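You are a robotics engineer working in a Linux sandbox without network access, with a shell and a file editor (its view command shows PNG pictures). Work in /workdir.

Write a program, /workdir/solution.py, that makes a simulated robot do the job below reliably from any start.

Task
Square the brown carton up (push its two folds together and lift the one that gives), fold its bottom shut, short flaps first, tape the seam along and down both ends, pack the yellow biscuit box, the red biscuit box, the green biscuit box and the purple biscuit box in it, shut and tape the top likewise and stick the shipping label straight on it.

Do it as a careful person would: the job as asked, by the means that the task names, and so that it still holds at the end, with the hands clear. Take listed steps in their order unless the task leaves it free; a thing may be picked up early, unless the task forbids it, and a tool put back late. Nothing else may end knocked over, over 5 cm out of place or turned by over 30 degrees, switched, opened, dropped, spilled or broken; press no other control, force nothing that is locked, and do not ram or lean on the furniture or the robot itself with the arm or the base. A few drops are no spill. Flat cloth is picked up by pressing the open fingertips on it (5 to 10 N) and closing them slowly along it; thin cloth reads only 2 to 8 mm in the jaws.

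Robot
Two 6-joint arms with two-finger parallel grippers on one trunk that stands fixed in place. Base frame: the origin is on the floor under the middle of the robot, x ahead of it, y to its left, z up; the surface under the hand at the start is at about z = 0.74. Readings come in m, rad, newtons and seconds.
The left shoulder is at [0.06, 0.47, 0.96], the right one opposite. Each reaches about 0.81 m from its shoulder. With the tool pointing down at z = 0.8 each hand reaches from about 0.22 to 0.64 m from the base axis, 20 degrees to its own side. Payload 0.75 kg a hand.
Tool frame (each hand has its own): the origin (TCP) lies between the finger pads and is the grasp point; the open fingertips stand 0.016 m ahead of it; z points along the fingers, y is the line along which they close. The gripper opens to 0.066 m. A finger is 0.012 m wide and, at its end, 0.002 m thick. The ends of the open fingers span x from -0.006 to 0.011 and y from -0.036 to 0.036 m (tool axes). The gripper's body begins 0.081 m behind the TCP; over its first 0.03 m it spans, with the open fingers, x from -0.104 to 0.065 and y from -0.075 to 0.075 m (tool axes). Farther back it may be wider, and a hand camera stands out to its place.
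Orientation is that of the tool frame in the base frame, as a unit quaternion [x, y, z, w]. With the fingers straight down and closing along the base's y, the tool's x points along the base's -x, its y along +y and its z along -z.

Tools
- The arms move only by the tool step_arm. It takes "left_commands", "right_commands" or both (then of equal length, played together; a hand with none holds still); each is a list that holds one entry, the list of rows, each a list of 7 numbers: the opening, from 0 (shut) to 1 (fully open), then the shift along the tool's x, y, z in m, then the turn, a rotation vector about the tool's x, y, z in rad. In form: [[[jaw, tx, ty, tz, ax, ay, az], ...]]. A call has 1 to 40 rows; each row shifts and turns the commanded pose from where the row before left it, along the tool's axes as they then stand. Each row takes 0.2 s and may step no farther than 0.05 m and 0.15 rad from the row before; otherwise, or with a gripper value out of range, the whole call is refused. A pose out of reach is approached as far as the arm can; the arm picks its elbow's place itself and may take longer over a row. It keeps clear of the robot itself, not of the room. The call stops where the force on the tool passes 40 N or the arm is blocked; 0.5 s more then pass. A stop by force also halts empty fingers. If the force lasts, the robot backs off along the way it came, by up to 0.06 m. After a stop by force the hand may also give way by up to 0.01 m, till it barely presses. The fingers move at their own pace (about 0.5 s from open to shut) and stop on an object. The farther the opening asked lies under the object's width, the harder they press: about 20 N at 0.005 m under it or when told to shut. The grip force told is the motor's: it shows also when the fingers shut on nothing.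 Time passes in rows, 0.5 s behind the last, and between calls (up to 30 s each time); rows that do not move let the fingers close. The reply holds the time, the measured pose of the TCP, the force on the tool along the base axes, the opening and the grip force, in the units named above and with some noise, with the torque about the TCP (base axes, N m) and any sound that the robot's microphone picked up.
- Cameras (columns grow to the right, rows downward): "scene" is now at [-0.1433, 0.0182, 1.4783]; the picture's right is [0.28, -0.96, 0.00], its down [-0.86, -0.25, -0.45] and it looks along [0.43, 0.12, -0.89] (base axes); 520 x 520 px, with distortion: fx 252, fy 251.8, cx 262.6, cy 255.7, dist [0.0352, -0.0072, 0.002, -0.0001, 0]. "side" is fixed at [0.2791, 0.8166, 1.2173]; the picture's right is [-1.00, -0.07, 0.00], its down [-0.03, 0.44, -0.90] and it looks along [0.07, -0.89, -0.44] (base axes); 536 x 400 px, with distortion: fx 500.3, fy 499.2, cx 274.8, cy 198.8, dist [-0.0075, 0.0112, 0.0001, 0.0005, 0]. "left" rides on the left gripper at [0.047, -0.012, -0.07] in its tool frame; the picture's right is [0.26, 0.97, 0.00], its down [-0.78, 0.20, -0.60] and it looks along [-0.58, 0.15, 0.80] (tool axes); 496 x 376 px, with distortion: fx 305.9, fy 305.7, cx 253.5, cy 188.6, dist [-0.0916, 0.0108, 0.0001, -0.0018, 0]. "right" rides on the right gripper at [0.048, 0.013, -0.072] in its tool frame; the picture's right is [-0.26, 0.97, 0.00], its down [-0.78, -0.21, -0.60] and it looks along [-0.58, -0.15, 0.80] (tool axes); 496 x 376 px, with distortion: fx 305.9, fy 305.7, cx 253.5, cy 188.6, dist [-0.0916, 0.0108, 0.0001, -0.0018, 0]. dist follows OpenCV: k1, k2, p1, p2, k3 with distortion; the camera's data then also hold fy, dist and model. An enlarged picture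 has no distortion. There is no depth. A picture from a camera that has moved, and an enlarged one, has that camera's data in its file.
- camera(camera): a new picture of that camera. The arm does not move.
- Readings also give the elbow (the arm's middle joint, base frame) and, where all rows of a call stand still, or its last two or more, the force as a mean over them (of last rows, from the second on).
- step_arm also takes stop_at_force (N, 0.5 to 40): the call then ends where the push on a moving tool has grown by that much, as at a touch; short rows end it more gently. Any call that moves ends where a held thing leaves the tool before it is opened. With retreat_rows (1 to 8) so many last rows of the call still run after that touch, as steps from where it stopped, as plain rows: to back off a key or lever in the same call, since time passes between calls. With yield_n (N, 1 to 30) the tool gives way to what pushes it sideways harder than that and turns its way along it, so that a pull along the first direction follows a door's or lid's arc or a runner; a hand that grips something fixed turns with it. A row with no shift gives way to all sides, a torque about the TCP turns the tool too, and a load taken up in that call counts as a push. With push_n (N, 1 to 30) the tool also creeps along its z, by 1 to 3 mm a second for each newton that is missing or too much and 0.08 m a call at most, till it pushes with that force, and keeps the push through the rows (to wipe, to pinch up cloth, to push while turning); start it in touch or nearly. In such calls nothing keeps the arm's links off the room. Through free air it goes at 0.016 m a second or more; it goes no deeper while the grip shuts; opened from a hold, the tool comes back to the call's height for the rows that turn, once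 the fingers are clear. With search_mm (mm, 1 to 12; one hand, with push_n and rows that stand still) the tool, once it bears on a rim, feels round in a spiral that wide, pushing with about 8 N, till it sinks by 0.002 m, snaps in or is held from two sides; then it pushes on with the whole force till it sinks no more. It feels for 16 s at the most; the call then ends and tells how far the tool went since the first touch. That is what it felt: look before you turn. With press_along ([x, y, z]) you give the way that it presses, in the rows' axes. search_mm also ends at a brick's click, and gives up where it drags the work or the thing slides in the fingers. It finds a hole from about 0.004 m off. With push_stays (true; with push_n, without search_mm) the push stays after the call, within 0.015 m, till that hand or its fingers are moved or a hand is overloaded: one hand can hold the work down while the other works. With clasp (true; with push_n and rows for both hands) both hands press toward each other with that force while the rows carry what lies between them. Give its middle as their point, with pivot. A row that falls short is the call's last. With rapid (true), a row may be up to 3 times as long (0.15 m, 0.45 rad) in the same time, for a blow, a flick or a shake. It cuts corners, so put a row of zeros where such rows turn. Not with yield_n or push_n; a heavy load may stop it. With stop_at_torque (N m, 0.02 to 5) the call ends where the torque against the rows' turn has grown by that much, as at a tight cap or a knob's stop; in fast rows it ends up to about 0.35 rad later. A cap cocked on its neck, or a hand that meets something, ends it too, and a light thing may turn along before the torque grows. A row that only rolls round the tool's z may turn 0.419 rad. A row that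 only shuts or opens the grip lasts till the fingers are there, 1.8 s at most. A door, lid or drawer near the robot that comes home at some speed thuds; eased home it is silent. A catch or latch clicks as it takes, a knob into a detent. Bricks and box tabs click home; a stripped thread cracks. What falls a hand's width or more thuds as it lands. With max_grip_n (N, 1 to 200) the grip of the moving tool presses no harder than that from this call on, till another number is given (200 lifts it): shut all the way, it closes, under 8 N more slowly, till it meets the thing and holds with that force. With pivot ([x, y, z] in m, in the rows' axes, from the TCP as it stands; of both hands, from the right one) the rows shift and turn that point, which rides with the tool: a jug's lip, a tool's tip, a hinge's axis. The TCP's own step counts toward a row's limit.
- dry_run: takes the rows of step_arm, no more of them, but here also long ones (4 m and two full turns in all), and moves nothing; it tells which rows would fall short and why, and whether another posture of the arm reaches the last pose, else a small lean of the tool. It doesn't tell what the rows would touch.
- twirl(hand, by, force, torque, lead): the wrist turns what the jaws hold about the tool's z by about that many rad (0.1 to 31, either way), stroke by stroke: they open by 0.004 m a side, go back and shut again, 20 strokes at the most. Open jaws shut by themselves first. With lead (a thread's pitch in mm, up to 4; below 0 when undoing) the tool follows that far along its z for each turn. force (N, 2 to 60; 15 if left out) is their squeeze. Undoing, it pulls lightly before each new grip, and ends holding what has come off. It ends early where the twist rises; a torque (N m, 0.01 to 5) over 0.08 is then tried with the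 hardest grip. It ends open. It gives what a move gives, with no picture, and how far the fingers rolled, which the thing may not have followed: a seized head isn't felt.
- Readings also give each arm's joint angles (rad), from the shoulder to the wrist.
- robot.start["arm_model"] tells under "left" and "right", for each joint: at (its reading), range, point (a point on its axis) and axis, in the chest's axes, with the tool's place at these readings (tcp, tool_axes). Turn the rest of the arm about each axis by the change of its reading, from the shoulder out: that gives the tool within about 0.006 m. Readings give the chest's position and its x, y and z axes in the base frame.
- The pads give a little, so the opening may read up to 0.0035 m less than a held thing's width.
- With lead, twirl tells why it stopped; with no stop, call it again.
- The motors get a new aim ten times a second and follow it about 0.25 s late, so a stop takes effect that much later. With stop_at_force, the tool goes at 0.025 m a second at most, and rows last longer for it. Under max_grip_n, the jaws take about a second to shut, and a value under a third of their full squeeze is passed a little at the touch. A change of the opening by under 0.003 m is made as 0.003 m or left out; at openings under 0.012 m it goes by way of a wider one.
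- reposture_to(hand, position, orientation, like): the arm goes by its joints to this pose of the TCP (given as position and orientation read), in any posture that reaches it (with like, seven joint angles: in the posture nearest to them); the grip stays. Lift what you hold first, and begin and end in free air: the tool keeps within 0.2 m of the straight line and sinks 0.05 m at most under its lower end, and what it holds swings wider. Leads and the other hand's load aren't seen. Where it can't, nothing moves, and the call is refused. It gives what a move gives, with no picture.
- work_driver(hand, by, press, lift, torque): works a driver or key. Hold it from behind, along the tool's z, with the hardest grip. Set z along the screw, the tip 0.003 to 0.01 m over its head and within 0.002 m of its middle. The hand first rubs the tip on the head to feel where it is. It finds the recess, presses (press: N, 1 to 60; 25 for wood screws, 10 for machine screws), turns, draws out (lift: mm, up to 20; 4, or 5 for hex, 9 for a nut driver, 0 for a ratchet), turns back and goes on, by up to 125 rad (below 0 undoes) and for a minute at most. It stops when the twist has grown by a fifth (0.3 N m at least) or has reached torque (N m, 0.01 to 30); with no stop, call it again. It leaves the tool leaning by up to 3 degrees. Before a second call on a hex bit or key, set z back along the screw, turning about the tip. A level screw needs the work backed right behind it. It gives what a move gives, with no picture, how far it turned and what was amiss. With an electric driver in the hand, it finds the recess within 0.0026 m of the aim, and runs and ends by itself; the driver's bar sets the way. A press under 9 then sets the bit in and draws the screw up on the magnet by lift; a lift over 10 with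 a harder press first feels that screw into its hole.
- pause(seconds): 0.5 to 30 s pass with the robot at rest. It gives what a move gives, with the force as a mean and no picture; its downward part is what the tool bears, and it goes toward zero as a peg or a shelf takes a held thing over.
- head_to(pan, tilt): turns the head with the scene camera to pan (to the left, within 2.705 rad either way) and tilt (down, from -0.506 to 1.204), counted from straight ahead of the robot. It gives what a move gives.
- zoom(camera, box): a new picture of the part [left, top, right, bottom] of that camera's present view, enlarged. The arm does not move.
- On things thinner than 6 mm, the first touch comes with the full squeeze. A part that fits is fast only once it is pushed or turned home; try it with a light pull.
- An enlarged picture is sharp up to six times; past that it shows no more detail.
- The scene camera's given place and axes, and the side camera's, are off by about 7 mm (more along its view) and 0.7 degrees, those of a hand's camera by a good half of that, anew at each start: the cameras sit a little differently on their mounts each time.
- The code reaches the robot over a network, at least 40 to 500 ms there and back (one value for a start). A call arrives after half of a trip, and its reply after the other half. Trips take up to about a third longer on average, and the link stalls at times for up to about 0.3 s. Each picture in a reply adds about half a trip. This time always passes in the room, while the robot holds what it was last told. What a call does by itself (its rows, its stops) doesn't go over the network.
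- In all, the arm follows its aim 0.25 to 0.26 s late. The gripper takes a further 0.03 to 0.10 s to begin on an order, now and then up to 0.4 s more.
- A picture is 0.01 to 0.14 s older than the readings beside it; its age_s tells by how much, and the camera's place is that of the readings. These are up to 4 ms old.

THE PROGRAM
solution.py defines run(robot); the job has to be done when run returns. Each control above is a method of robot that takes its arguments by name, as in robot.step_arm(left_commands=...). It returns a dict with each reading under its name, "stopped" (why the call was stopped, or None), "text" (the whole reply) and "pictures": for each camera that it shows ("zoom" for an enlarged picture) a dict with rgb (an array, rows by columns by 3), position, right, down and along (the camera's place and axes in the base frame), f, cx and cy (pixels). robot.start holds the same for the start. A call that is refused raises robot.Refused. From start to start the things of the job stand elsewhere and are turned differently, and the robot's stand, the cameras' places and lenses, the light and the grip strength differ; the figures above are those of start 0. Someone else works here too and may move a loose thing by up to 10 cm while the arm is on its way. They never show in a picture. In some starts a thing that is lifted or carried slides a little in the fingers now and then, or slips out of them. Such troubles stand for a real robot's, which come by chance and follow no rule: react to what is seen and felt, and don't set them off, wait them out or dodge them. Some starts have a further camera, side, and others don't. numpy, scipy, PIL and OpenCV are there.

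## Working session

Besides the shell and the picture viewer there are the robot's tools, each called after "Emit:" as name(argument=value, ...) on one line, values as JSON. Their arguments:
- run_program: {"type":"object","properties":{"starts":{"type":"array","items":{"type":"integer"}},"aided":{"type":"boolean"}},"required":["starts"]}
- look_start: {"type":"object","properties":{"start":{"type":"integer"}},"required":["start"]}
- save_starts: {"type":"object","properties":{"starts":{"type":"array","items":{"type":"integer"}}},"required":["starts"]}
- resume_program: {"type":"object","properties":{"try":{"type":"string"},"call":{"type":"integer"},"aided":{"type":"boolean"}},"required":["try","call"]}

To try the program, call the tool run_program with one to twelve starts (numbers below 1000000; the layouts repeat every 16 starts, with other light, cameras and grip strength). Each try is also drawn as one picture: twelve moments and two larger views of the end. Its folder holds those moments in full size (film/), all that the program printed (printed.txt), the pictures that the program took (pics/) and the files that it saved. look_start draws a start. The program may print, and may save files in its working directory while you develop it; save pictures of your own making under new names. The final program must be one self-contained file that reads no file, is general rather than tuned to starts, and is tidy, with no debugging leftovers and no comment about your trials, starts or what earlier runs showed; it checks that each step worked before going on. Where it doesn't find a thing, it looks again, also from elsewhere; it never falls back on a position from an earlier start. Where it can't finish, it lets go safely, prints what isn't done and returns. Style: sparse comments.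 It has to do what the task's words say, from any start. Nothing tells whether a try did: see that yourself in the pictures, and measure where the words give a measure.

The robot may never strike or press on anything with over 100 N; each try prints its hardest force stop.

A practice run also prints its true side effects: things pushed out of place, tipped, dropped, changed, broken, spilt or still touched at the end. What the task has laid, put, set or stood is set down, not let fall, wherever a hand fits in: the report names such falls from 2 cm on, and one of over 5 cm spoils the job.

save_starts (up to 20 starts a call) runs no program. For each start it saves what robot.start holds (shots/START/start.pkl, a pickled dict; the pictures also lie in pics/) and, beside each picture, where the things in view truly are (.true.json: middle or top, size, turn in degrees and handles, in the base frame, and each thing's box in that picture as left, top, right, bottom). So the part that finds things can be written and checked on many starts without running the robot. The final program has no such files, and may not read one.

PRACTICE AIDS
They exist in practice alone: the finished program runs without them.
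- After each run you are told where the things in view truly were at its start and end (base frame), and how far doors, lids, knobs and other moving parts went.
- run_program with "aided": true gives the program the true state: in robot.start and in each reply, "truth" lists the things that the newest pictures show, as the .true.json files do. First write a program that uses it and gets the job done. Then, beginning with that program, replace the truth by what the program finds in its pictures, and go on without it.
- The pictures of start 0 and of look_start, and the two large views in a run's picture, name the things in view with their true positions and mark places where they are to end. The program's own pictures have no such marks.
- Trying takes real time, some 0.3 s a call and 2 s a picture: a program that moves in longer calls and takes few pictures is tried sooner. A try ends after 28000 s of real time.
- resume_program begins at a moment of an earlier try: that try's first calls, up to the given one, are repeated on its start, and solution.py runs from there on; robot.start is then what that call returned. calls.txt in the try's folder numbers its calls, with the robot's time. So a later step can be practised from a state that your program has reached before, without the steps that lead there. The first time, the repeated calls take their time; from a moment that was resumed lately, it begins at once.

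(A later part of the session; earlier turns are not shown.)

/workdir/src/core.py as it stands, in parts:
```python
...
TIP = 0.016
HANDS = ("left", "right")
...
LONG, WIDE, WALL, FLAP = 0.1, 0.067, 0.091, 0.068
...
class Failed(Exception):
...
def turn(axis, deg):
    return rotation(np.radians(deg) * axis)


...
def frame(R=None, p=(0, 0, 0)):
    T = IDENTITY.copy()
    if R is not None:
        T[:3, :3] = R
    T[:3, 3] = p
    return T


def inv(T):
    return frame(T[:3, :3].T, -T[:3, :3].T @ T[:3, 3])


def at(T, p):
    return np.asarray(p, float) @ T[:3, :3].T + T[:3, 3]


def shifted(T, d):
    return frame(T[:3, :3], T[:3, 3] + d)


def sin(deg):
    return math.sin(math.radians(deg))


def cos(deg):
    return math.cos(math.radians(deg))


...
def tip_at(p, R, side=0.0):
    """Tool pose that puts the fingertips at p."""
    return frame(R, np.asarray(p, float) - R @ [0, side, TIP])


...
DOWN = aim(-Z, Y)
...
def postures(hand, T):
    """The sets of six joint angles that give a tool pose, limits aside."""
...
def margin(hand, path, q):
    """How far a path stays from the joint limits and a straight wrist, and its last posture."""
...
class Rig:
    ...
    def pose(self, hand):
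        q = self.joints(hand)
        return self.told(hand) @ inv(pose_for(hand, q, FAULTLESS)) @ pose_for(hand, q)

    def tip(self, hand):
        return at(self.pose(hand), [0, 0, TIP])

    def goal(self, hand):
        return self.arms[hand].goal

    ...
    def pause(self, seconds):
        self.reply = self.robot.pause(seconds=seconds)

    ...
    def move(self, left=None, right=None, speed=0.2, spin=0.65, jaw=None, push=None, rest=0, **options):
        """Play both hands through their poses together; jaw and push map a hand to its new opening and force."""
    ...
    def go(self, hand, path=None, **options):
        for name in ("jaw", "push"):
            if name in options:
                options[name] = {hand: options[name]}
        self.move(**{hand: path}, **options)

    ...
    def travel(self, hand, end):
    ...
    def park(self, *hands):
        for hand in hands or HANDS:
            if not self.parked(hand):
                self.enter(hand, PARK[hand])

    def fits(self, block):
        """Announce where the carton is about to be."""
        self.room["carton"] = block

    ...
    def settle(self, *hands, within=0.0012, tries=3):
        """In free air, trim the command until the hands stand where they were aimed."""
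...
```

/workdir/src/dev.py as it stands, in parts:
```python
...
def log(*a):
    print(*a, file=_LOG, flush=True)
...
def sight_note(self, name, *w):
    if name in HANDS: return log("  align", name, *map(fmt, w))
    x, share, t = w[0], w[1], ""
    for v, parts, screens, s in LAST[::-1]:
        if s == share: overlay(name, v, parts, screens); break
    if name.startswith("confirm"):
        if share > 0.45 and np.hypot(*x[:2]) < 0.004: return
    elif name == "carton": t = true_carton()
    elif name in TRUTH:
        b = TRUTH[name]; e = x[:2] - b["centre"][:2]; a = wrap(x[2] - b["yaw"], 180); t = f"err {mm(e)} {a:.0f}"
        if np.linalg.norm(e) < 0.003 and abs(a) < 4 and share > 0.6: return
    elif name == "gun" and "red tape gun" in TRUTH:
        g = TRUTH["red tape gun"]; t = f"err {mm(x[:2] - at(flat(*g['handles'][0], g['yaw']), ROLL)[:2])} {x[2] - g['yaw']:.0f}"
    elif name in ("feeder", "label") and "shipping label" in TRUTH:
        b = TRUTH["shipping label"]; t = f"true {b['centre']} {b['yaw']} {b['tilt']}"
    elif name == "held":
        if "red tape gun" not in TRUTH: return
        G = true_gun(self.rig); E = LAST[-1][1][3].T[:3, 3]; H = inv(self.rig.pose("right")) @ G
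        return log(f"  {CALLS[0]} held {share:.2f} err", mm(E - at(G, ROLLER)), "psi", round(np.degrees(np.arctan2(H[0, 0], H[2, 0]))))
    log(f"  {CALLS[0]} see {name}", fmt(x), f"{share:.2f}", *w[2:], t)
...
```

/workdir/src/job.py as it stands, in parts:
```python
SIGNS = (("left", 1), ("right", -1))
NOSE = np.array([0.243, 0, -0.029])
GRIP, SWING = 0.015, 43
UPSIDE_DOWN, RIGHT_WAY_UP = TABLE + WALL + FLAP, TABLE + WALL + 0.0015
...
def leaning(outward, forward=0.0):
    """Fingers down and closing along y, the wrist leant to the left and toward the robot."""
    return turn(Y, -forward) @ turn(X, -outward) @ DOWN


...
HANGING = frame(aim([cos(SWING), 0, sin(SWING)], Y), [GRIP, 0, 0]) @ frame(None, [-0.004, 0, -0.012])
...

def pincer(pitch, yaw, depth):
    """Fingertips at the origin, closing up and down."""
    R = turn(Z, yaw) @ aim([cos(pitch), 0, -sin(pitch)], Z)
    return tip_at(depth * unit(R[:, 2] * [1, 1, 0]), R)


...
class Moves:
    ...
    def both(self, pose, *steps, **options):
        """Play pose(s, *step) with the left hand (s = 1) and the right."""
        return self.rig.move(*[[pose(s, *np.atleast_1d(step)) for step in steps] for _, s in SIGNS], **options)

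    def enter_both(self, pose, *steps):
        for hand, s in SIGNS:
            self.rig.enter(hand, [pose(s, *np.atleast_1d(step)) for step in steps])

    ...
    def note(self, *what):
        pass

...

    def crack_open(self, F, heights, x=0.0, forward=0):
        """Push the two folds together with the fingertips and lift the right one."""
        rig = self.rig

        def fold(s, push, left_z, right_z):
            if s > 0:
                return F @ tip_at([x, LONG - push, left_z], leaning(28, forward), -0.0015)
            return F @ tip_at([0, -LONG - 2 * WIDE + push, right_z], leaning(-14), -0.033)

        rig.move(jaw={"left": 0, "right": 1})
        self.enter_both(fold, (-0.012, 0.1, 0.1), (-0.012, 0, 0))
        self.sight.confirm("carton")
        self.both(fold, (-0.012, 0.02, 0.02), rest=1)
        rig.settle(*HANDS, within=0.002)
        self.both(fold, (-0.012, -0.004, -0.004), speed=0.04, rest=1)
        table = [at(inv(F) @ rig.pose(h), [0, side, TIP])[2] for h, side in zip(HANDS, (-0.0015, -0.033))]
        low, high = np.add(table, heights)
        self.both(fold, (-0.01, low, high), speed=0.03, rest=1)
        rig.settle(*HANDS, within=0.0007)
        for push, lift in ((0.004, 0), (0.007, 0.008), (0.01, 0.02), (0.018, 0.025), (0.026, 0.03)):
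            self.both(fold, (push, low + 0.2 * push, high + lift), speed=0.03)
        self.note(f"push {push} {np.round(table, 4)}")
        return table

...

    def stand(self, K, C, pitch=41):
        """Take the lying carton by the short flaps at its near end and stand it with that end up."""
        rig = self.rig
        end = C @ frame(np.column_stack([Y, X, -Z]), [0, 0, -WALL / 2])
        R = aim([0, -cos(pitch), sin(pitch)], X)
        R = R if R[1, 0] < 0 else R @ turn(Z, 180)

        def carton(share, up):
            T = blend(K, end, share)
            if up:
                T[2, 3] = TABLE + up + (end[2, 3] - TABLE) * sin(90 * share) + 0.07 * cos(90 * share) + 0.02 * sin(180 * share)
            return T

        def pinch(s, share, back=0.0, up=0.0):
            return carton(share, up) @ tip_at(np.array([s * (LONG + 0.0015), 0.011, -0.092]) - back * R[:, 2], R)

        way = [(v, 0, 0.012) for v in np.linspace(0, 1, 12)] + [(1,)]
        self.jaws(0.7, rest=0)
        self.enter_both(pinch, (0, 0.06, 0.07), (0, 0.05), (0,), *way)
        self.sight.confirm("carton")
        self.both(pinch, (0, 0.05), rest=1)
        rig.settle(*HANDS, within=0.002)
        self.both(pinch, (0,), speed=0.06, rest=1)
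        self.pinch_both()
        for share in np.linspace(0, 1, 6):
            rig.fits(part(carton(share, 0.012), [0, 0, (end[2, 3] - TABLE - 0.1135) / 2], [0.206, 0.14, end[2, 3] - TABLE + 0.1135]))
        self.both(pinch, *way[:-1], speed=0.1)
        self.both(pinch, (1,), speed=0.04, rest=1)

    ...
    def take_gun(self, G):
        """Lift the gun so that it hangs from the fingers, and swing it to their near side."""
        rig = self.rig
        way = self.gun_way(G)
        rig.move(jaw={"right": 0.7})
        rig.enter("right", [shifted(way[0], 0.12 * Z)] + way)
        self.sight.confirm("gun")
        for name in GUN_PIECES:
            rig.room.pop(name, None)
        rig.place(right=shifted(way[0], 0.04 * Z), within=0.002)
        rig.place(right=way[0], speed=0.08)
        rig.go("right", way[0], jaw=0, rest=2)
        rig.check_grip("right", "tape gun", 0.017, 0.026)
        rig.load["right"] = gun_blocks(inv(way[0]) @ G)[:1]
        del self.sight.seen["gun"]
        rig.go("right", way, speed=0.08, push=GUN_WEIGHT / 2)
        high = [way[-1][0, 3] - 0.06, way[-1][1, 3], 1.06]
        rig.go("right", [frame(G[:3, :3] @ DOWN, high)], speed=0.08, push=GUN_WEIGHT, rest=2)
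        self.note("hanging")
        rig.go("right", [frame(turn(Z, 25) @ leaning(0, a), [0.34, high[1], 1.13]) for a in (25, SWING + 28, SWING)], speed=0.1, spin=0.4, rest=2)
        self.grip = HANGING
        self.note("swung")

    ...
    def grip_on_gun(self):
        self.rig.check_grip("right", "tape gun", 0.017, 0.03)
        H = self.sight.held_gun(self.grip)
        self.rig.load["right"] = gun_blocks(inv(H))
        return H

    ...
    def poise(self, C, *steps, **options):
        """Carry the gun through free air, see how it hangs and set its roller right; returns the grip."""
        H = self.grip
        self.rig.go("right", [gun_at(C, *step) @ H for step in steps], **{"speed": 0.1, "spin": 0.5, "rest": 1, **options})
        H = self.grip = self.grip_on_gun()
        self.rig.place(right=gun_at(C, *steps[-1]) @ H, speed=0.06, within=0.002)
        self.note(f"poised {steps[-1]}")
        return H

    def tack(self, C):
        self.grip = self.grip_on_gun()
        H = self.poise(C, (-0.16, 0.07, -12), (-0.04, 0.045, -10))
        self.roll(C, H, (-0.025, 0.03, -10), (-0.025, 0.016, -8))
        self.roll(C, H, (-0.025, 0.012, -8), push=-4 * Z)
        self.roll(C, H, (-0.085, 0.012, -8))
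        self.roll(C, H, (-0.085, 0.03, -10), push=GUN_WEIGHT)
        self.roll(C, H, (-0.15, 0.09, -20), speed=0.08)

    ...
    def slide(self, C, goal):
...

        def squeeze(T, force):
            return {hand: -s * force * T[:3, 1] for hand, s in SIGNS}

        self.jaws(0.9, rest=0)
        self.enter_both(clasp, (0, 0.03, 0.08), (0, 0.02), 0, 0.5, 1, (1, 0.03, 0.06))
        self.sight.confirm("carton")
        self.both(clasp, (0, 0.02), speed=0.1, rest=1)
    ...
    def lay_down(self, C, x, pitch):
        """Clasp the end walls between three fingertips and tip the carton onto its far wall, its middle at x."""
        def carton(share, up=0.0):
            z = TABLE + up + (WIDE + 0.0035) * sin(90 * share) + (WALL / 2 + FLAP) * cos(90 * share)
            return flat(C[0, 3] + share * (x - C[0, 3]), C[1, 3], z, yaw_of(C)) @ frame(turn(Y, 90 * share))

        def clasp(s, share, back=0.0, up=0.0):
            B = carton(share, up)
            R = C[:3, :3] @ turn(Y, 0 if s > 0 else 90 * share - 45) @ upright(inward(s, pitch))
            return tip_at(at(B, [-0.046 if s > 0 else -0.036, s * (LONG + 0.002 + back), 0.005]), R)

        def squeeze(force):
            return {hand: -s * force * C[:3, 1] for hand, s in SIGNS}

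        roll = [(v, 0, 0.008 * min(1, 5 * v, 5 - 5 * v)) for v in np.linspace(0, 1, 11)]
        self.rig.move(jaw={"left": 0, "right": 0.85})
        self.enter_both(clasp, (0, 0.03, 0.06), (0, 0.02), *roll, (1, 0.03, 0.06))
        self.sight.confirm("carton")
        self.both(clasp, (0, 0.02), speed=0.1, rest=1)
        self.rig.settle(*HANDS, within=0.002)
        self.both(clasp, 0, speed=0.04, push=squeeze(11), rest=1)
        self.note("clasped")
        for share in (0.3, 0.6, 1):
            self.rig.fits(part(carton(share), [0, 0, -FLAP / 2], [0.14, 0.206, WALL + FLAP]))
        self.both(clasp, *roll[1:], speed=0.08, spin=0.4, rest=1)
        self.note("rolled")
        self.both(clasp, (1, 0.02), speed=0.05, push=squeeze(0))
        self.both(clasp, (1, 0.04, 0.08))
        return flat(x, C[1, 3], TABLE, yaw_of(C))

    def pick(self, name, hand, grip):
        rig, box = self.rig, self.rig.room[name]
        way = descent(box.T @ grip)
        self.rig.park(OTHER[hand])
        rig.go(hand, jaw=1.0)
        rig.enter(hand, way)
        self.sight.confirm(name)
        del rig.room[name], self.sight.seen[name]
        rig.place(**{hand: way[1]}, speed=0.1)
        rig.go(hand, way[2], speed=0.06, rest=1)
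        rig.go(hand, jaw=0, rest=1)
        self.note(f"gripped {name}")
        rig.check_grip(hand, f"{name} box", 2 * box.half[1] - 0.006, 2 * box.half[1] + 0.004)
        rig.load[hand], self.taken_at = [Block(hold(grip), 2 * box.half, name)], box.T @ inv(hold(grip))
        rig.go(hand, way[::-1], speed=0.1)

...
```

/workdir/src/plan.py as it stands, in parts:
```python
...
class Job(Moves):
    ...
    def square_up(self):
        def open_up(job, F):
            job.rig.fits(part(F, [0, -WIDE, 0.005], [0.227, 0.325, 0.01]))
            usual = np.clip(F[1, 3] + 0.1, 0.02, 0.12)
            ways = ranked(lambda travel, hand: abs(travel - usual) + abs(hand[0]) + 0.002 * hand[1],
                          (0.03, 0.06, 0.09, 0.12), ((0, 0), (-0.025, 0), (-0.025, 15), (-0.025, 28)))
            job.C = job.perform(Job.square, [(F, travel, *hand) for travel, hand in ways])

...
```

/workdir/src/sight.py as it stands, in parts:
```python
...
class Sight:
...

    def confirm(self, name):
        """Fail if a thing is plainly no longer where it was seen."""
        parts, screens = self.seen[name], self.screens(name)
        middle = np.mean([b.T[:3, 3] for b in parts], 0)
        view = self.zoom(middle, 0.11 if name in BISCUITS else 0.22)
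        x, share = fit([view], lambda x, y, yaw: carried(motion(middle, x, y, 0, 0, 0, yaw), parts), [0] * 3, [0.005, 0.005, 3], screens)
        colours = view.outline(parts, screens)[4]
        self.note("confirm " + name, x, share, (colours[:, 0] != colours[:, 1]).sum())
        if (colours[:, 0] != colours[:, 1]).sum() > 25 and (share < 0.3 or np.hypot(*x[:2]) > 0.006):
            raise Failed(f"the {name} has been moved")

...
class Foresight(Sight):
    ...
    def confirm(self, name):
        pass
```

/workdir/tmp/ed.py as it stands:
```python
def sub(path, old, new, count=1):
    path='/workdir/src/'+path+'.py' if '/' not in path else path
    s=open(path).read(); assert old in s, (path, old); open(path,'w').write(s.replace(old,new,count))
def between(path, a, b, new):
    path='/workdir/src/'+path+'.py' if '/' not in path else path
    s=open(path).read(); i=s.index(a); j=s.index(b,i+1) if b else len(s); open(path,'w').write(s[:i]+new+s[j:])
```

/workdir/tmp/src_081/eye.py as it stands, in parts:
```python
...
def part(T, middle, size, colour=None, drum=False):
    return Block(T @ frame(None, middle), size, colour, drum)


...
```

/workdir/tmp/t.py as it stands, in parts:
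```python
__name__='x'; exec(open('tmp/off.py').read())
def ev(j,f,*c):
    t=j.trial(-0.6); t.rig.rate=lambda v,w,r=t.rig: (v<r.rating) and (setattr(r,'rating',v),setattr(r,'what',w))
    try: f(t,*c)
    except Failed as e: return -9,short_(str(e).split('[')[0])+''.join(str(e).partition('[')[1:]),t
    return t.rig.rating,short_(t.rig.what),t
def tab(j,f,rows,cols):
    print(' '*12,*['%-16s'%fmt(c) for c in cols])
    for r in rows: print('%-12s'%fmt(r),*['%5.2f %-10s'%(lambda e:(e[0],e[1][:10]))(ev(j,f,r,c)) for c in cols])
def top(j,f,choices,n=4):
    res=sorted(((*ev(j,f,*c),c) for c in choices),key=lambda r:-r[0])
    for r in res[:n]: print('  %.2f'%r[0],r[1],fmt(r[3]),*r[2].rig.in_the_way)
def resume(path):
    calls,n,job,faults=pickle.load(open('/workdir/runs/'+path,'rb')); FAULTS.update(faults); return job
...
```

```bash
cd /workdir && cp -r src tmp/src_082 && cat > tmp/e1.py <<'EOF'
exec(open('tmp/ed.py').read())
between('job','    def crack_open','    def stand(self','''    def crack_open(self, F, x, forward, lean):
        """Push the two folds together with the fingertips and lift the right one; returns the table's height at each."""
        rig = self.rig

        def fold(s, back, left_z, right_z):
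            if s > 0:
                return F @ tip_at([x, LONG + back, left_z], leaning(lean, forward), -0.0015)
            return F @ tip_at([0, -LONG - 2 * WIDE - back, right_z], leaning(-14), -0.033)

        rig.move(jaw={"left": 0, "right": 1})
        self.enter_both(fold, (0.012, 0.1, 0.1), (0.012, 0, 0))
        self.sight.confirm("carton")
        self.both(fold, (0.012, 0.02, 0.02), rest=1)
        rig.settle(*HANDS, within=0.002)
        self.both(fold, (0.012, -0.004, -0.004), speed=0.04, rest=1)
        table = [at(inv(F) @ rig.pose(h), [0, side, TIP])[2] for h, side in zip(HANDS, (-0.0015, -0.033))]
        low, high = np.add(table, (0.0015, 0.0077))
        self.both(fold, (0.01, low, high), speed=0.03, rest=1)
        rig.settle(*HANDS, within=0.0007)
        for force, lift in ((5, 0), (8, 0.009), (22, 0.012), (24, 0.026)):
            self.both(fold, (0, low, high + lift), speed=0.03, push=squeeze(F, force), rest=1)
            self.note(f"squeeze {force} {np.linalg.norm(rig.tip('left') - at(rig.pose('right'), [0, -0.033, TIP])):.4f}")
        return table

    def square(self, F, travel, x, forward, lean):
        """Open the carton, turn its end walls well past upright and let them spring back; it moves right by travel."""
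        rig = self.rig
        table = self.crack_open(F, x, forward, lean)

        def shift(angle):
            return travel * (1 - cos(min(angle, 90)))

        def stop(angle, push=0.008):
            up = np.interp(angle, (55, 100), (0, 0.05))
            p = [x, LONG - shift(angle) - push - up * cos(angle), table[0] + 0.002 + up * sin(angle)]
            return F @ tip_at(p, leaning(np.interp(angle, (45, 85, 110), (lean, 46, 58)), max(forward, 200 * up)), -0.0015)

        def notch(angle):
            push, press, lean = (np.interp(angle, (20, 70, 95), v) for v in ((0.014, 0.008, 0.004), (0, 0, 0.004), (14, 14, 0)))
            p = [0, -LONG - shift(angle) - 2 * WIDE * cos(angle) + push, table[1] + 0.004 + 2 * WIDE * sin(angle) - press]
            return F @ tip_at(p, leaning(-lean), -0.033)

        def diagonal():
            return np.linalg.norm(at(rig.pose("left"), [0, -0.0015, TIP]) - at(rig.pose("right"), [0, -0.033, TIP]))

        shut = diagonal()
        rig.move([stop(20, 0.014), stop(30, 0.012)], [notch(20), notch(30)], speed=0.04, push=squeeze(F, 0), rest=1)
        self.note(f"30 {shut - diagonal():.4f}")
        if diagonal() > shut - 0.003:
            rig.move(stop(0), notch(0), speed=0.04)
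            raise Failed("the carton did not open")
        rig.fits(part(F, [0, -travel, 0.07], [0.227, 0.21, 0.14]))
        for angles in ((45, 60, 75), (82, 88), (95, 102), (108, 113)):
            rig.move([stop(a) for a in angles], [notch(a) for a in angles], speed=0.05, rest=1)
            self.note(f"{angles}")
        away = rig.goal("left")
        rig.move(left=[shifted(away, F[:3, :3] @ d) for d in ([0, 0.03, 0.01], [0, 0.07, 0.09], [-0.03, 0.12, 0.17])], speed=0.12)
        rig.move(right=[notch(a) for a in (120, 127, 132)], speed=0.05, rest=1)
        self.note("over")
        rig.pause(6)
        rig.move(right=[shifted(rig.goal("right"), F[:3, :3] @ d) for d in ([0, -0.01, 0.07], [0, -0.12, 0.13])], speed=0.08)
        self.rig.park()
        return F @ frame(None, [0, -travel, 0])

''')
sub('job','''def pincer(''','''def squeeze(T, force):
    """Both hands' push toward each other along the y of T."""
    return {hand: -s * force * T[:3, 1] for hand, s in SIGNS}


def pincer(''')
sub('job','''        def squeeze(T, force):
            return {hand: -s * force * T[:3, 1] for hand, s in SIGNS}

''','')
sub('job','''        def squeeze(force):
            return {hand: -s * force * C[:3, 1] for hand, s in SIGNS}

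''','')
sub('job','push=squeeze(11)','push=squeeze(C, 11)'); sub('job','push=squeeze(0))','push=squeeze(C, 0))')
sub('plan','''(0.03, 0.06, 0.09, 0.12), ((0, 0), (-0.025, 0), (-0.025, 15), (-0.025, 28)))''','''(0.03, 0.06, 0.09, 0.12), ((0, 0, 35), (-0.025, 0, 35), (-0.025, 15, 35), (-0.025, 28, 33)))''')
sub('job','''        rig.go("right", [frame(turn(Z, 25) @ leaning(0, a), [0.34, high[1], 1.13]) for a in (25, SWING + 28, SWING)], speed=0.1, spin=0.4, rest=2)
        self.grip = HANGING
''','''        self.grip, over = HANGING, SWING + 32
        for _ in range(3):
            rig.go("right", [frame(turn(Z, 25) @ leaning(0, a), [0.34, high[1], 1.13]) for a in (25, over, SWING)], speed=0.1, spin=0.4, rest=2)
            self.grip = self.grip_on_gun()
            short = SWING - degrees(atan2(self.grip[0, 0], self.grip[0, 2]))
            if short < 1.5:
                break
            over = min(over + short + 2, 88)
''')
sub('job','GRIP, SWING = 0.015, 43','GRIP, SWING = 0.015, 41')
sub('job','''        self.grip = self.grip_on_gun()
        H = self.poise(C, (-0.16''','''        H = self.poise(C, (-0.16''')
sub('sight','def confirm(self, name):\n        """Fail','def confirm(self, name, within=0.006):\n        """Fail'); sub('sight','np.hypot(*x[:2]) > 0.006','np.hypot(*x[:2]) > within')
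sub('sight','def confirm(self, name):\n        pass','def confirm(self, name, within=0):\n        pass')
sub('plan','self.sight.confirm(name)\n            except','self.sight.confirm(name, 0.012)\n            except')
sub('dev','''if share > 0.45 and np.hypot(*x[:2]) < 0.004: return''','''if (share > 0.45 and np.hypot(*x[:2]) < 0.0055) or w[2] <= 25: return''')
sub('dev','''if name in HANDS: return log("  align", name, *map(fmt, w))''','''if name in HANDS: return (w[0] < 7 or w[1] > 0.9) and log("  align", name, *map(fmt, w[:3]))''')
EOF
python3 tmp/e1.py && cat > tmp/x.py <<'EOF'
exec(open('tmp/t.py').read())
for y in (-0.33,-0.38,-0.43):
  for over in (73,80,88):
    path=[frame(DOWN,[0.36,y,1.06])]+[frame(turn(Z, 25) @ leaning(0, a), [0.34, y, 1.13]) for a in (25, over, 41)]
    print(y,over,[round(margin('right',path,q)[0],2) for q in postures('right',path[0])],end=' | ')
  print()
EOF
python3 tmp/x.py; TO=4 ./O 3 7 0 6
```

```text
-0.33 73 [np.float64(0.12), -1.0] | -0.33 80 [-1.0, -1.0] | -0.33 88 [-1.0, -1.0] | 
-0.38 73 [np.float64(0.27), -1.0] | -0.38 80 [np.float64(0.1), -1.0] | -0.38 88 [np.float64(0.0), -1.0] | 
-0.43 73 [np.float64(0.34), -1.0] | -0.43 80 [np.float64(0.33), -1.0] | -0.43 88 [np.float64(0.33), -1.0] | 
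== 3 square_up 1 1s | bottom_up 1 0s | fold 1 1s | tape 1 0s | 
== 7 square_up 1 2s | bottom_up 1 0s | fold 1 1s | tape 1 0s | 
== 0 square_up 0.71 R/roll red purple 12s | bottom_up 0.88 L/deck purple 1s | fold 1 purple 19s | tape 1 0s | 
== 6 square_up 0.42 L/label 13s | bottom_up 0.88 R/deck 1s | fold 1 1s | tape 1 0s | 
```

```bash
cd /workdir && python3 - <<'EOF'
exec(open('tmp/ed.py').read())
sub('job','[0.34, high[1], 1.13]','[0.34, -0.43, 1.13]')
EOF
TO=4 ./O 3 12; ./B 'watch=True, tries=2'
```

```text
== 3 square_up 1 1s | bottom_up 1 1s | fold 1 1s | tape 1 0s | 
== 12 square_up 1 1s | bottom_up 1 0s | fold 1 1s | tape 1 0s | 
```

Emit:
run_program(starts=[7,3,12], aided=true)

```text
start 7: the program ran to its end; ended at 390 s after 194 calls; force stops 2, the hardest at 40 N; side effects: none; picture: runs/083_start7/film.png
truly, at the start (base frame, m): brown carton middle [0.325, -0.01, 0.742], turned -97.0 degrees; yellow biscuit box middle [0.514, 0.019, 0.756], turned 14.0 degrees; brown carton inside top [0.286, -0.005, 0.811], turned -97.0 degrees; red biscuit box middle [0.551, -0.077, 0.756], turned 19.0 degrees; green biscuit box middle [0.513, -0.158, 0.756], turned 5.0 degrees; purple biscuit box middle [0.552, -0.249, 0.756], turned -69.0 degrees; shipping label middle [0.49, 0.141, 0.815], turned -67.0 degrees; brown carton left wall middle [0.329, 0.022, 0.748], turned to 2.0 degrees (shut 90.0, open 0.0); brown carton left bottom flap middle [0.253, 0.031, 0.748], turned to 0.0 degrees (shut 90.0, open 0.0); brown carton left top flap middle [0.404, 0.013, 0.748], turned to 0.0 degrees (shut 90.0, open 0.0); brown carton front bottom flap middle [0.245, -0.001, 0.742], turned to 0.0 degrees (shut 90.0, open 0.0); brown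 carton front top flap middle [0.404, -0.02, 0.742], turned to 0.0 degrees (shut 90.0, open 0.0); label feeder middle [0.525, 0.156, 0.777], turned -67.0 degrees; cashew cookie middle [0.341, 0.287, 0.759], turned 4.0 degrees; chocolate tart middle [0.283, 0.287, 0.759], turned -90.0 degrees; cashew cookie middle [0.399, 0.287, 0.759], turned 51.0 degrees
truly, at the end (base frame, m): brown carton middle [0.333, -0.014, 0.742], turned -89.0 degrees; yellow biscuit box middle [0.514, 0.019, 0.756], turned 14.0 degrees; brown carton inside top [0.293, -0.015, 0.811], turned -89.0 degrees; red biscuit box middle [0.551, -0.077, 0.756], turned 19.0 degrees; green biscuit box middle [0.513, -0.158, 0.756], turned 5.0 degrees; purple biscuit box middle [0.552, -0.249, 0.756], turned -69.0 degrees; shipping label middle [0.49, 0.141, 0.815], turned -67.0 degrees; tiffin handle middle [0.32, 0.545, 0.769], turned -90.0 degrees; black thumb nut middle [0.25, 0.513, 0.749], turned -90.0 degrees; cashew cookie middle [0.283, 0.403, 0.759], turned -90.0 degrees; baked pineapple tart middle [0.341, 0.403, 0.759], turned 51.0 degrees; baked pineapple tart middle [0.283, 0.345, 0.759], turned 4.0 degrees; chocolate tart middle [0.399, 0.403, 0.759], turned 4.0 degrees; chocolate tart middle [0.341, 0.345, 0.759], turned -43.0 degrees; red tape gun middle [0.395, -0.387, 0.769], turned -1.0 degrees; tiffin carrier base middle [0.44, 0.55, 0.803], turned -90.0 degrees
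truly, parts that move: brown carton left wall turns from 90 (shut) to 0 (open) degrees: 2 at the start, 2 to 26.5 on the way, 5.7 at the end; brown carton left bottom flap turns from 90 (shut) to 0 (open) degrees: 0 at the start, 0 to 0 on the way, 0 at the end; brown carton left top flap turns from 90 (shut) to 0 (open) degrees: 0 at the start, 0 to 0 on the way, 0 at the end; brown carton front bottom flap turns from 90 (shut) to 0 (open) degrees: 0 at the start, 0 to 0.2 on the way, 0.2 at the end; brown carton front top flap turns from 90 (shut) to 0 (open) degrees: 0 at the start, 0 to 0.6 on the way, 0.6 at the end; brown carton back top flap turns from 90 (shut) to 0 (open) degrees: 0 at the start, 0 to 0.1 on the way, 0.1 at the end; brown carton back wall turns from 90 (shut) to 0 (open) degrees: 178 at the start, 153.5 to 178 on the way, 174.3 at the end; brown carton back bottom flap turns from 90 (shut) to 0 (open) degrees: 0 at the start, 0 to 0.1 on the way, 0.1 at the end

start 3: the program ran to its end; ended at 256 s after 169 calls; force stops 1, the hardest at 45 N; side effects: none; picture: runs/083_start3/film.png
truly, at the start (base frame, m): brown carton middle [0.33, 0.002, 0.742], turned -90.0 degrees; yellow biscuit box middle [0.529, 0.051, 0.756], turned -179.0 degrees; brown carton inside top [0.29, 0.002, 0.811], turned -90.0 degrees; red biscuit box middle [0.515, -0.021, 0.756], turned -1.0 degrees; green biscuit box middle [0.515, -0.105, 0.756], turned 1.0 degrees; purple biscuit box middle [0.541, -0.204, 0.756], turned 139.0 degrees; shipping label middle [0.433, 0.2, 0.815], turned -90.0 degrees; brown carton back wall middle [0.33, -0.132, 0.75], turned to 178.0 degrees (shut 90.0, open 0.0); brown carton right wall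 middle [0.33, -0.165, 0.744], turned to 2.0 degrees (shut 90.0, open 0.0); brown carton back bottom flap middle [0.25, -0.132, 0.75], turned to 0.0 degrees (shut 90.0, open 0.0); brown carton back top flap middle [0.41, -0.132, 0.75], turned to 0.0 degrees (shut 90.0, open 0.0); brown carton right bottom flap middle [0.254, -0.165, 0.744], turned to -0.0 degrees (shut 90.0, open 0.0); brown carton right top flap middle [0.406, -0.165, 0.744], turned to -0.0 degrees (shut 90.0, open 0.0); brown carton left bottom flap middle [0.254, 0.035, 0.748], turned to 0.0 degrees (shut 90.0, open 0.0); brown carton front bottom flap middle [0.25, 0.002, 0.742], turned to 0.0 degrees (shut 90.0, open 0.0); red tape gun middle [0.383, -0.327, 0.769], turned 0.0 degrees
truly, at the end (base frame, m): brown carton middle [0.319, 0.004, 0.742], turned -80.0 degrees; yellow biscuit box middle [0.529, 0.051, 0.756], turned -179.0 degrees; brown carton inside top [0.28, -0.003, 0.811], turned -80.0 degrees; red biscuit box middle [0.515, -0.021, 0.756], turned -1.0 degrees; green biscuit box middle [0.515, -0.105, 0.756], turned 1.0 degrees; purple biscuit box middle [0.541, -0.204, 0.756], turned 139.0 degrees; shipping label middle [0.433, 0.2, 0.815], turned -90.0 degrees; cashew cookie middle [0.283, 0.453, 0.759], turned -90.0 degrees; tiffin handle middle [0.32, 0.595, 0.769], turned -90.0 degrees; baked pineapple tart middle [0.341, 0.453, 0.759], turned 51.0 degrees; black thumb nut middle [0.25, 0.563, 0.749], turned -90.0 degrees; baked pineapple tart middle [0.283, 0.395, 0.759], turned 4.0 degrees; chocolate tart middle [0.341, 0.395, 0.759], turned -43.0 degrees; chocolate tart middle [0.399, 0.453, 0.759], turned 4.0 degrees; chocolate tart middle [0.283, 0.337, 0.759], turned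 -90.0 degrees; chocolate tart middle [0.399, 0.395, 0.759], turned 51.0 degrees
truly, parts that move: brown carton back wall turns from 90 (shut) to 0 (open) degrees: 178 at the start, 60 to 178 on the way, 113.6 at the end; brown carton right wall turns from 90 (shut) to 0 (open) degrees: 2 at the start, 2 to 120 on the way, 66.4 at the end; brown carton back bottom flap turns from 90 (shut) to 0 (open) degrees: 0 at the start, 0 to 0.1 on the way, 0.1 at the end; brown carton back top flap turns from 90 (shut) to 0 (open) degrees: 0 at the start, 0 to 0.1 on the way, 0.1 at the end; brown carton right bottom flap turns from 90 (shut) to 0 (open) degrees: -0 at the start, -0 to -0 on the way, -0 at the end; brown carton right top flap turns from 90 (shut) to 0 (open) degrees: -0 at the start, -0 to -0 on the way, -0 at the end; brown carton left bottom flap turns from 90 (shut) to 0 (open) degrees: 0 at the start, 0 to 0 on the way, 0 at the end; brown carton front bottom flap turns from 90 (shut) to 0 (open) degrees: 0 at the start, 0 to 0 on the way, 0 at the end

start 12: the program ran to its end; ended at 55 s after 44 calls; force stops 0; side effects: none; picture: runs/083_start12/film.png
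truly, at the start (base frame, m): yellow biscuit box middle [0.565, 0.163, 0.756], turned 2.0 degrees; brown carton inside top [0.34, 0.102, 0.811], turned -90.0 degrees; red biscuit box middle [0.565, 0.079, 0.756], turned -1.0 degrees; green biscuit box middle [0.565, -0.005, 0.756], turned 1.0 degrees; purple biscuit box middle [0.552, -0.08, 0.756], turned 15.0 degrees; shipping label middle [0.483, 0.3, 0.815], turned -90.0 degrees; brown carton back wall middle [0.38, -0.032, 0.75], turned to 178.0 degrees (shut 90.0, open 0.0); brown carton back bottom flap middle [0.3, -0.032, 0.75], turned to 0.0 degrees (shut 90.0, open 0.0); brown carton right wall middle [0.38, -0.065, 0.744], turned to 2.0 degrees (shut 90.0, open 0.0); brown carton right bottom flap middle [0.304, -0.065, 0.744], turned to -0.0 degrees (shut 90.0, open 0.0); brown carton right top flap middle [0.456, -0.065, 0.744], turned to -0.0 degrees (shut 90.0, open 0.0); brown carton back top flap middle [0.46, -0.032, 0.75], turned to 0.0 degrees (shut 90.0, open 0.0); red tape gun middle [0.434, -0.227, 0.769], turned 0.0 degrees; brown carton front bottom flap middle [0.3, 0.102, 0.742], turned to 0.0 degrees (shut 90.0, open 0.0); brown carton left bottom flap middle [0.304, 0.135, 0.748], turned to 0.0 degrees (shut 90.0, open 0.0); brown carton left wall middle [0.38, 0.135, 0.748], turned to 2.0 degrees (shut 90.0, open 0.0)
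truly, at the end (base frame, m): brown carton middle [0.38, 0.102, 0.742], turned -90.0 degrees; yellow biscuit box middle [0.565, 0.163, 0.756], turned 2.0 degrees; brown carton inside top [0.34, 0.102, 0.811], turned -90.0 degrees; red biscuit box middle [0.565, 0.079, 0.756], turned -1.0 degrees; green biscuit box middle [0.565, -0.005, 0.756], turned 1.0 degrees; purple biscuit box middle [0.552, -0.08, 0.756], turned 15.0 degrees; shipping label middle [0.483, 0.3, 0.815], turned -90.0 degrees; baked pineapple tart middle [0.333, 0.495, 0.759], turned 4.0 degrees; cashew cookie middle [0.333, 0.553, 0.759], turned -90.0 degrees; chocolate tart middle [0.333, 0.437, 0.759], turned -90.0 degrees; chocolate tart middle [0.391, 0.495, 0.759], turned -43.0 degrees; baked pineapple tart middle [0.391, 0.553, 0.759], turned 51.0 degrees; cashew cookie middle [0.391, 0.437, 0.759], turned 4.0 degrees; tart board middle [0.42, 0.495, 0.744], turned -90.0 degrees; black thumb nut middle [0.3, 0.663, 0.749], turned -90.0 degrees; chocolate tart middle [0.449, 0.495, 0.759], turned 51.0 degrees
truly, parts that move: brown carton back wall turns from 90 (shut) to 0 (open) degrees: 178 at the start, 178 to 178 on the way, 178 at the end; brown carton back bottom flap turns from 90 (shut) to 0 (open) degrees: 0 at the start, 0 to 0 on the way, 0 at the end; brown carton right wall turns from 90 (shut) to 0 (open) degrees: 2 at the start, 2 to 2 on the way, 2 at the end; brown carton right bottom flap turns from 90 (shut) to 0 (open) degrees: -0 at the start, -0 to -0 on the way, -0 at the end; brown carton right top flap turns from 90 (shut) to 0 (open) degrees: -0 at the start, -0 to -0 on the way, -0 at the end; brown carton back top flap turns from 90 (shut) to 0 (open) degrees: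 0 at the start, 0 to 0 on the way, 0 at the end; brown carton front bottom flap turns from 90 (shut) to 0 (open) degrees: 0 at the start, 0 to 0 on the way, 0 at the end; brown carton left bottom flap turns from 90 (shut) to 0 (open) degrees: 0 at the start, 0 to 0 on the way, 0 at the end
```

```bash
cd /workdir && cat > L <<'EOF'
#!/bin/bash
# ./L RUN [grep -v pattern] : logs of a run
for d in /workdir/runs/$1*; do echo "=== $(basename $d)"; cat $d/log.txt | grep -v "see feeder\|see gun .* 0\.[67].*err \[-\?[0-3] -\?[0-3]\] -\?[01]$\|heard: rip$" | grep -v "${2:-^$}" | cut -c1-${W:-170}; done
EOF
chmod +x L; ./L 083
```

```text
=== 083_start12
## step 0 finding the things try 0 call 0 t=0 real=0
  12 see gun [0.471 -0.217 -0.294] 0.71 
  16 see yellow [0.566 0.163 2.13 0] 0.54 err [1 -0] 0
!! TROUBLE 16 the yellow was not found ['prepare', 'survey', 'biscuit', 'find']
## step 0 finding the things try 1 call 24 t=32 real=25
  33 see gun [0.467 -0.226 -0.672] 0.71 
  36 see yellow [0.564 0.154 1.69 0] 0.49 err [-1 -9] -0
!! TROUBLE 36 the yellow was not found ['prepare', 'survey', 'biscuit', 'find']
## step 0 finding the things try 2 call 44 t=54 real=42
!! CRASH SystemError('stop') [('carry_out', 1995), ('job_note', 2105)]
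=== 083_start3
## step 0 finding the things try 0 call 0 t=0 real=0
  12 see gun [0.421 -0.317 -0.322] 0.69 
  24 see carton [0.332 0.0018 -0.0287] 0.80 ?
  26 see board [0.63 -0.0624 -0.0413] 0.43 
  103 see gun [0.421 -0.317 -0.312] 0.69 
  109 see carton [0.332 0.00183 -0.0225] 0.80 ?
  111 see board [0.63 -0.0624 -0.0451] 0.43 
## step 1 squaring the carton try 0 call 112 t=144 real=129
  117 see carton [0.332 0.00182 -0.0197] 0.80 ?
  rated rehearse 0.82 [(0.332 0.002 -0)]
  129 squeeze 5 0.3361: lag [-0 0 -1] [-1 0 -1] o 0.0 65.9 0.328 0.001 1 th2 
  131 squeeze 8 0.3358: lag [1 1 -1] [-1 0 -0] o 0.0 65.9 0.328 0.000 1 th2 
  133 squeeze 22 0.3348: lag [1 1 -1] [-1 -1 -1] o 0.0 65.9 0.328 0.000 1 th7 
  135 squeeze 24 0.3323: lag [0 2 -1] [-4 -3 -3] o 0.0 65.9 0.328 -0.000 2 th14 
  137 30 0.0067: lag [-10 -13 1] [-5 13 2] o 0.0 65.9 0.325 -0.010 3 th29 
  139 (45, 60, 75): lag [-5 -12 6] [-5 4 -2] o 0.0 65.9 0.324 -0.068 5 th82 tilt5 z0.818 
  141 (82, 88): lag [-4 -14 10] [-4 -3 -11] o 0.0 65.9 0.325 -0.081 6 th98 tilt8 z0.826 
  143 (95, 102): lag [-4 -6 7] [-3 -9 -20] o 0.0 65.9 0.326 -0.079 7 th117 tilt13 z0.832 
  145 (108, 113): lag [-9 -8 5] [-7 -6 -26] o 0.0 64.7 0.330 -0.068 6 th120 tilt12 z0.830 
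!! 147 step_arm stopped in row 8 (right hand): the force on the tool passed its limit at 45 N (the readings are from heard: thud
!! TROUBLE 147 stopped in row 8 (right hand): the force on the tool passed its limit at 45 N (the readings are from after the ['square_up', 'open_up', 'square']
## step 1 squaring the carton try 1 call 155 t=244 real=193
  157 see confirm red [-0.000466 -2.09e-05 -0.0101] 0.30 118 
  158 see confirm green [-0.000418 -0.000539 0.253] 0.20 114 
  159 see green [0.515 -0.106 1.19 0] 0.20 err [0 -1] 0
  161 see green [0.512 -0.024 0 0] 0.00 err [-3 81] -1
!! TROUBLE 161 the green was not found ['watch', 'biscuit', 'find']
## step 1 squaring the carton try 2 call 169 t=256 real=202
!! CRASH SystemError('stop') [('carry_out', 1995), ('job_note', 2105)]
=== 083_start7
## step 0 finding the things try 0 call 0 t=0 real=0
  24 see carton [0.327 -0.0111 -6.67] 0.80 ?
  26 see board [0.65 -0.197 -7.96] 0.51 
  108 see carton [0.327 -0.0111 -6.67] 0.79 ?
  110 see board [0.65 -0.197 -7.91] 0.51 
## step 1 squaring the carton try 0 call 111 t=164 real=136
  116 see carton [0.327 -0.0111 -6.67] 0.79 ?
  rated rehearse 0.81 [(0.335 -0.011 0)]
  131 see carton [0.333 -0.00923 -0.687] 0.78 ?
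  143 squeeze 5 0.3373: lag [4 -0 1] [0 1 0] o 0.0 65.9 0.328 -0.011 -0 th2 
  145 squeeze 8 0.3364: lag [3 1 1] [-2 0 -0] o 0.0 65.9 0.330 -0.011 0 th2 
  147 squeeze 22 0.3350: lag [4 2 1] [-3 -0 -2] o 0.0 65.9 0.330 -0.011 0 th8 
  149 squeeze 24 0.3335: lag [4 2 1] [-3 -3 -3] o 0.0 65.9 0.330 -0.011 0 th14 
!! 151 step_arm stopped in row 4 (left hand): the force on the tool passed its limit at 40 N (the readings are from  
!! TROUBLE 151 stopped in row 4 (left hand): the force on the tool passed its limit at 40 N (the readings are from after the  ['square_up', 'open_up', 'square']
## step 1 squaring the carton try 1 call 159 t=309 real=226
  164 see carton [0.339 -0.00994 0.599] 0.46 ?
  rated rehearse 0.82 [(0.339 -0.010 1)]
  168 see confirm carton [-0.000832 0.00585 1.15] 0.48 179 
  178 squeeze 5 0.3362: lag [1 0 -1] [2 0 0] o 0.0 65.9 0.330 -0.011 0 th4 
  180 squeeze 8 0.3357: lag [0 1 -1] [2 0 1] o 0.0 65.9 0.331 -0.012 -0 th7 
  182 squeeze 22 0.3351: lag [0 1 -1] [0 -0 -1] o 0.0 65.9 0.332 -0.012 0 th10 
  184 squeeze 24 0.3332: lag [1 2 -1] [-3 -3 -5] o 0.0 65.9 0.332 -0.013 1 th17 
!! 186 step_arm stopped in row 5 (left hand): the force on the tool passed its limit at 40 N (the readings are from  
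!! TROUBLE 186 stopped in row 5 (left hand): the force on the tool passed its limit at 40 N (the readings are from after the  ['square_up', 'open_up', 'square']
## step 1 squaring the carton try 2 call 194 t=389 real=294
!! CRASH SystemError('stop') [('carry_out', 1995), ('job_note', 2105)]
```

```bash
cd /workdir && cat mont.py | head -20; ls runs/083_start12/*.jpg runs/083_start3/*.jpg | tr '\n' ' '; python3 mont.py 3 400 runs/083_start12/v0016_yellow.jpg runs/083_start3/v0159_green.jpg runs/083_start3/v0111_board.jpg runs/083_start3/v0145_.jpg runs/083_start7/v0164_carton.jpg runs/083_start7/v0110_board.jpg
```

```text
import sys
from PIL import Image, ImageDraw
def mont(files, out, cols=3, w=None):
    ims=[Image.open(f).convert('RGB') if isinstance(f,str) else f for f in files]
    if w: ims=[im.resize((w,int(im.height*w/im.width)),Image.LANCZOS) for im in ims]
    cw=max(i.width for i in ims); ch=max(i.height for i in ims)
    rows=(len(ims)+cols-1)//cols
    W=Image.new('RGB',(cw*min(cols,len(ims)),ch*rows))
    for k,im in enumerate(ims):
        if isinstance(files[k],str): ImageDraw.Draw(im).text((3,3),files[k].split('/')[-1],fill=(255,255,0))
        W.paste(im,((k%cols)*cw,(k//cols)*ch))
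    W.save(out)
if __name__=='__main__':
    mont(sys.argv[3:], 'tmp/m.png', int(sys.argv[1]), int(sys.argv[2]) or None)
runs/083_start12/v0012_gun.jpg runs/083_start12/v0014_feeder.jpg runs/083_start12/v0016_yellow.jpg runs/083_start12/v0017_trouble.jpg runs/083_start12/v0033_gun.jpg runs/083_start12/v0034_feeder.jpg runs/083_start12/v0036_yellow.jpg runs/083_start12/v0037_trouble.jpg runs/083_start3/v0012_gun.jpg runs/083_start3/v0014_feeder.jpg runs/083_start3/v0016_yellow.jpg runs/083_start3/v0018_red.jpg runs/083_start3/v0020_green.jpg runs/083_start3/v0022_purple.jpg runs/083_start3/v0024_carton.jpg runs/083_start3/v0026_board.jpg runs/083_start3/v0103_gun.jpg runs/083_start3/v0104_feeder.jpg runs/083_start3/v0105_yellow.jpg runs/083_start3/v0106_red.jpg runs/083_start3/v0107_green.jpg runs/083_start3/v0108_purple.jpg runs/083_start3/v0109_carton.jpg runs/083_start3/v0111_board.jpg runs/083_start3/v0113_confirm_yellow.jpg runs/083_start3/v0114_confirm_red.jpg runs/083_start3/v0115_confirm_green.jpg runs/083_start3/v0116_confirm_purple.jpg runs/083_start3/v0117_carton.jpg runs/083_start3/v0121_confirm_carton.jpg runs/083_start3/v0130_squeeze.jpg runs/083_start3/v0132_squeeze.jpg runs/083_start3/v0134_squeeze.jpg runs/083_start3/v0136_squeeze.jpg runs/083_start3/v0138_.jpg runs/083_start3/v0140_.jpg runs/083_start3/v0142_.jpg runs/083_start3/v0144_.jpg runs/083_start3/v0146_.jpg runs/083_start3/v0148_trouble.jpg runs/083_start3/v0156_confirm_yellow.jpg runs/083_start3/v0157_confirm_red.jpg runs/083_start3/v0158_confirm_green.jpg runs/083_start3/v0159_green.jpg runs/083_start3/v0161_green.jpg runs/083_start3/v0162_trouble.jpg Traceback (most recent call last):
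  File "/workdir/mont.py", line 14, in <module>
    mont(sys.argv[3:], 'tmp/m.png', int(sys.argv[1]), int(sys.argv[2]) or None)
    ~~~~^^^^^^^^^^^^^^^^^^^^^^^^^^^^^^^^^^^^^^^^^^^^^^^^^^^^^^^^^^^^^^^^^^^^^^^
  File "/workdir/mont.py", line 4, in mont
    ims=[Image.open(f).convert('RGB') if isinstance(f,str) else f for f in files]
         ~~~~~~~~~~^^^
    fp = builtins.open(filename, "rb")
FileNotFoundError: [Errno 2] No such file or directory: 'runs/083_start3/v0145_.jpg'
```

View /workdir/tmp/m.png

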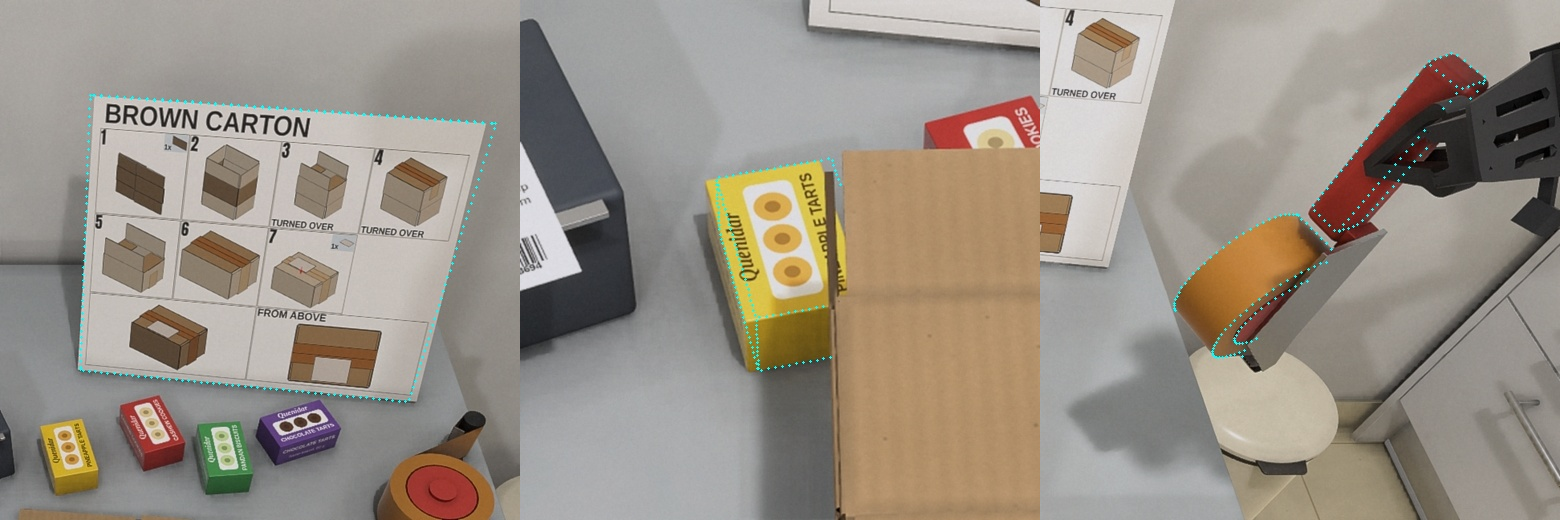

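```bash
cd /workdir && python3 mont.py 4 330 runs/083_start12/v0016_yellow.jpg runs/083_start3/v0159_green.jpg runs/083_start3/v0146_.jpg runs/083_start7/v0164_carton.jpg
```

```text
(no output)
```

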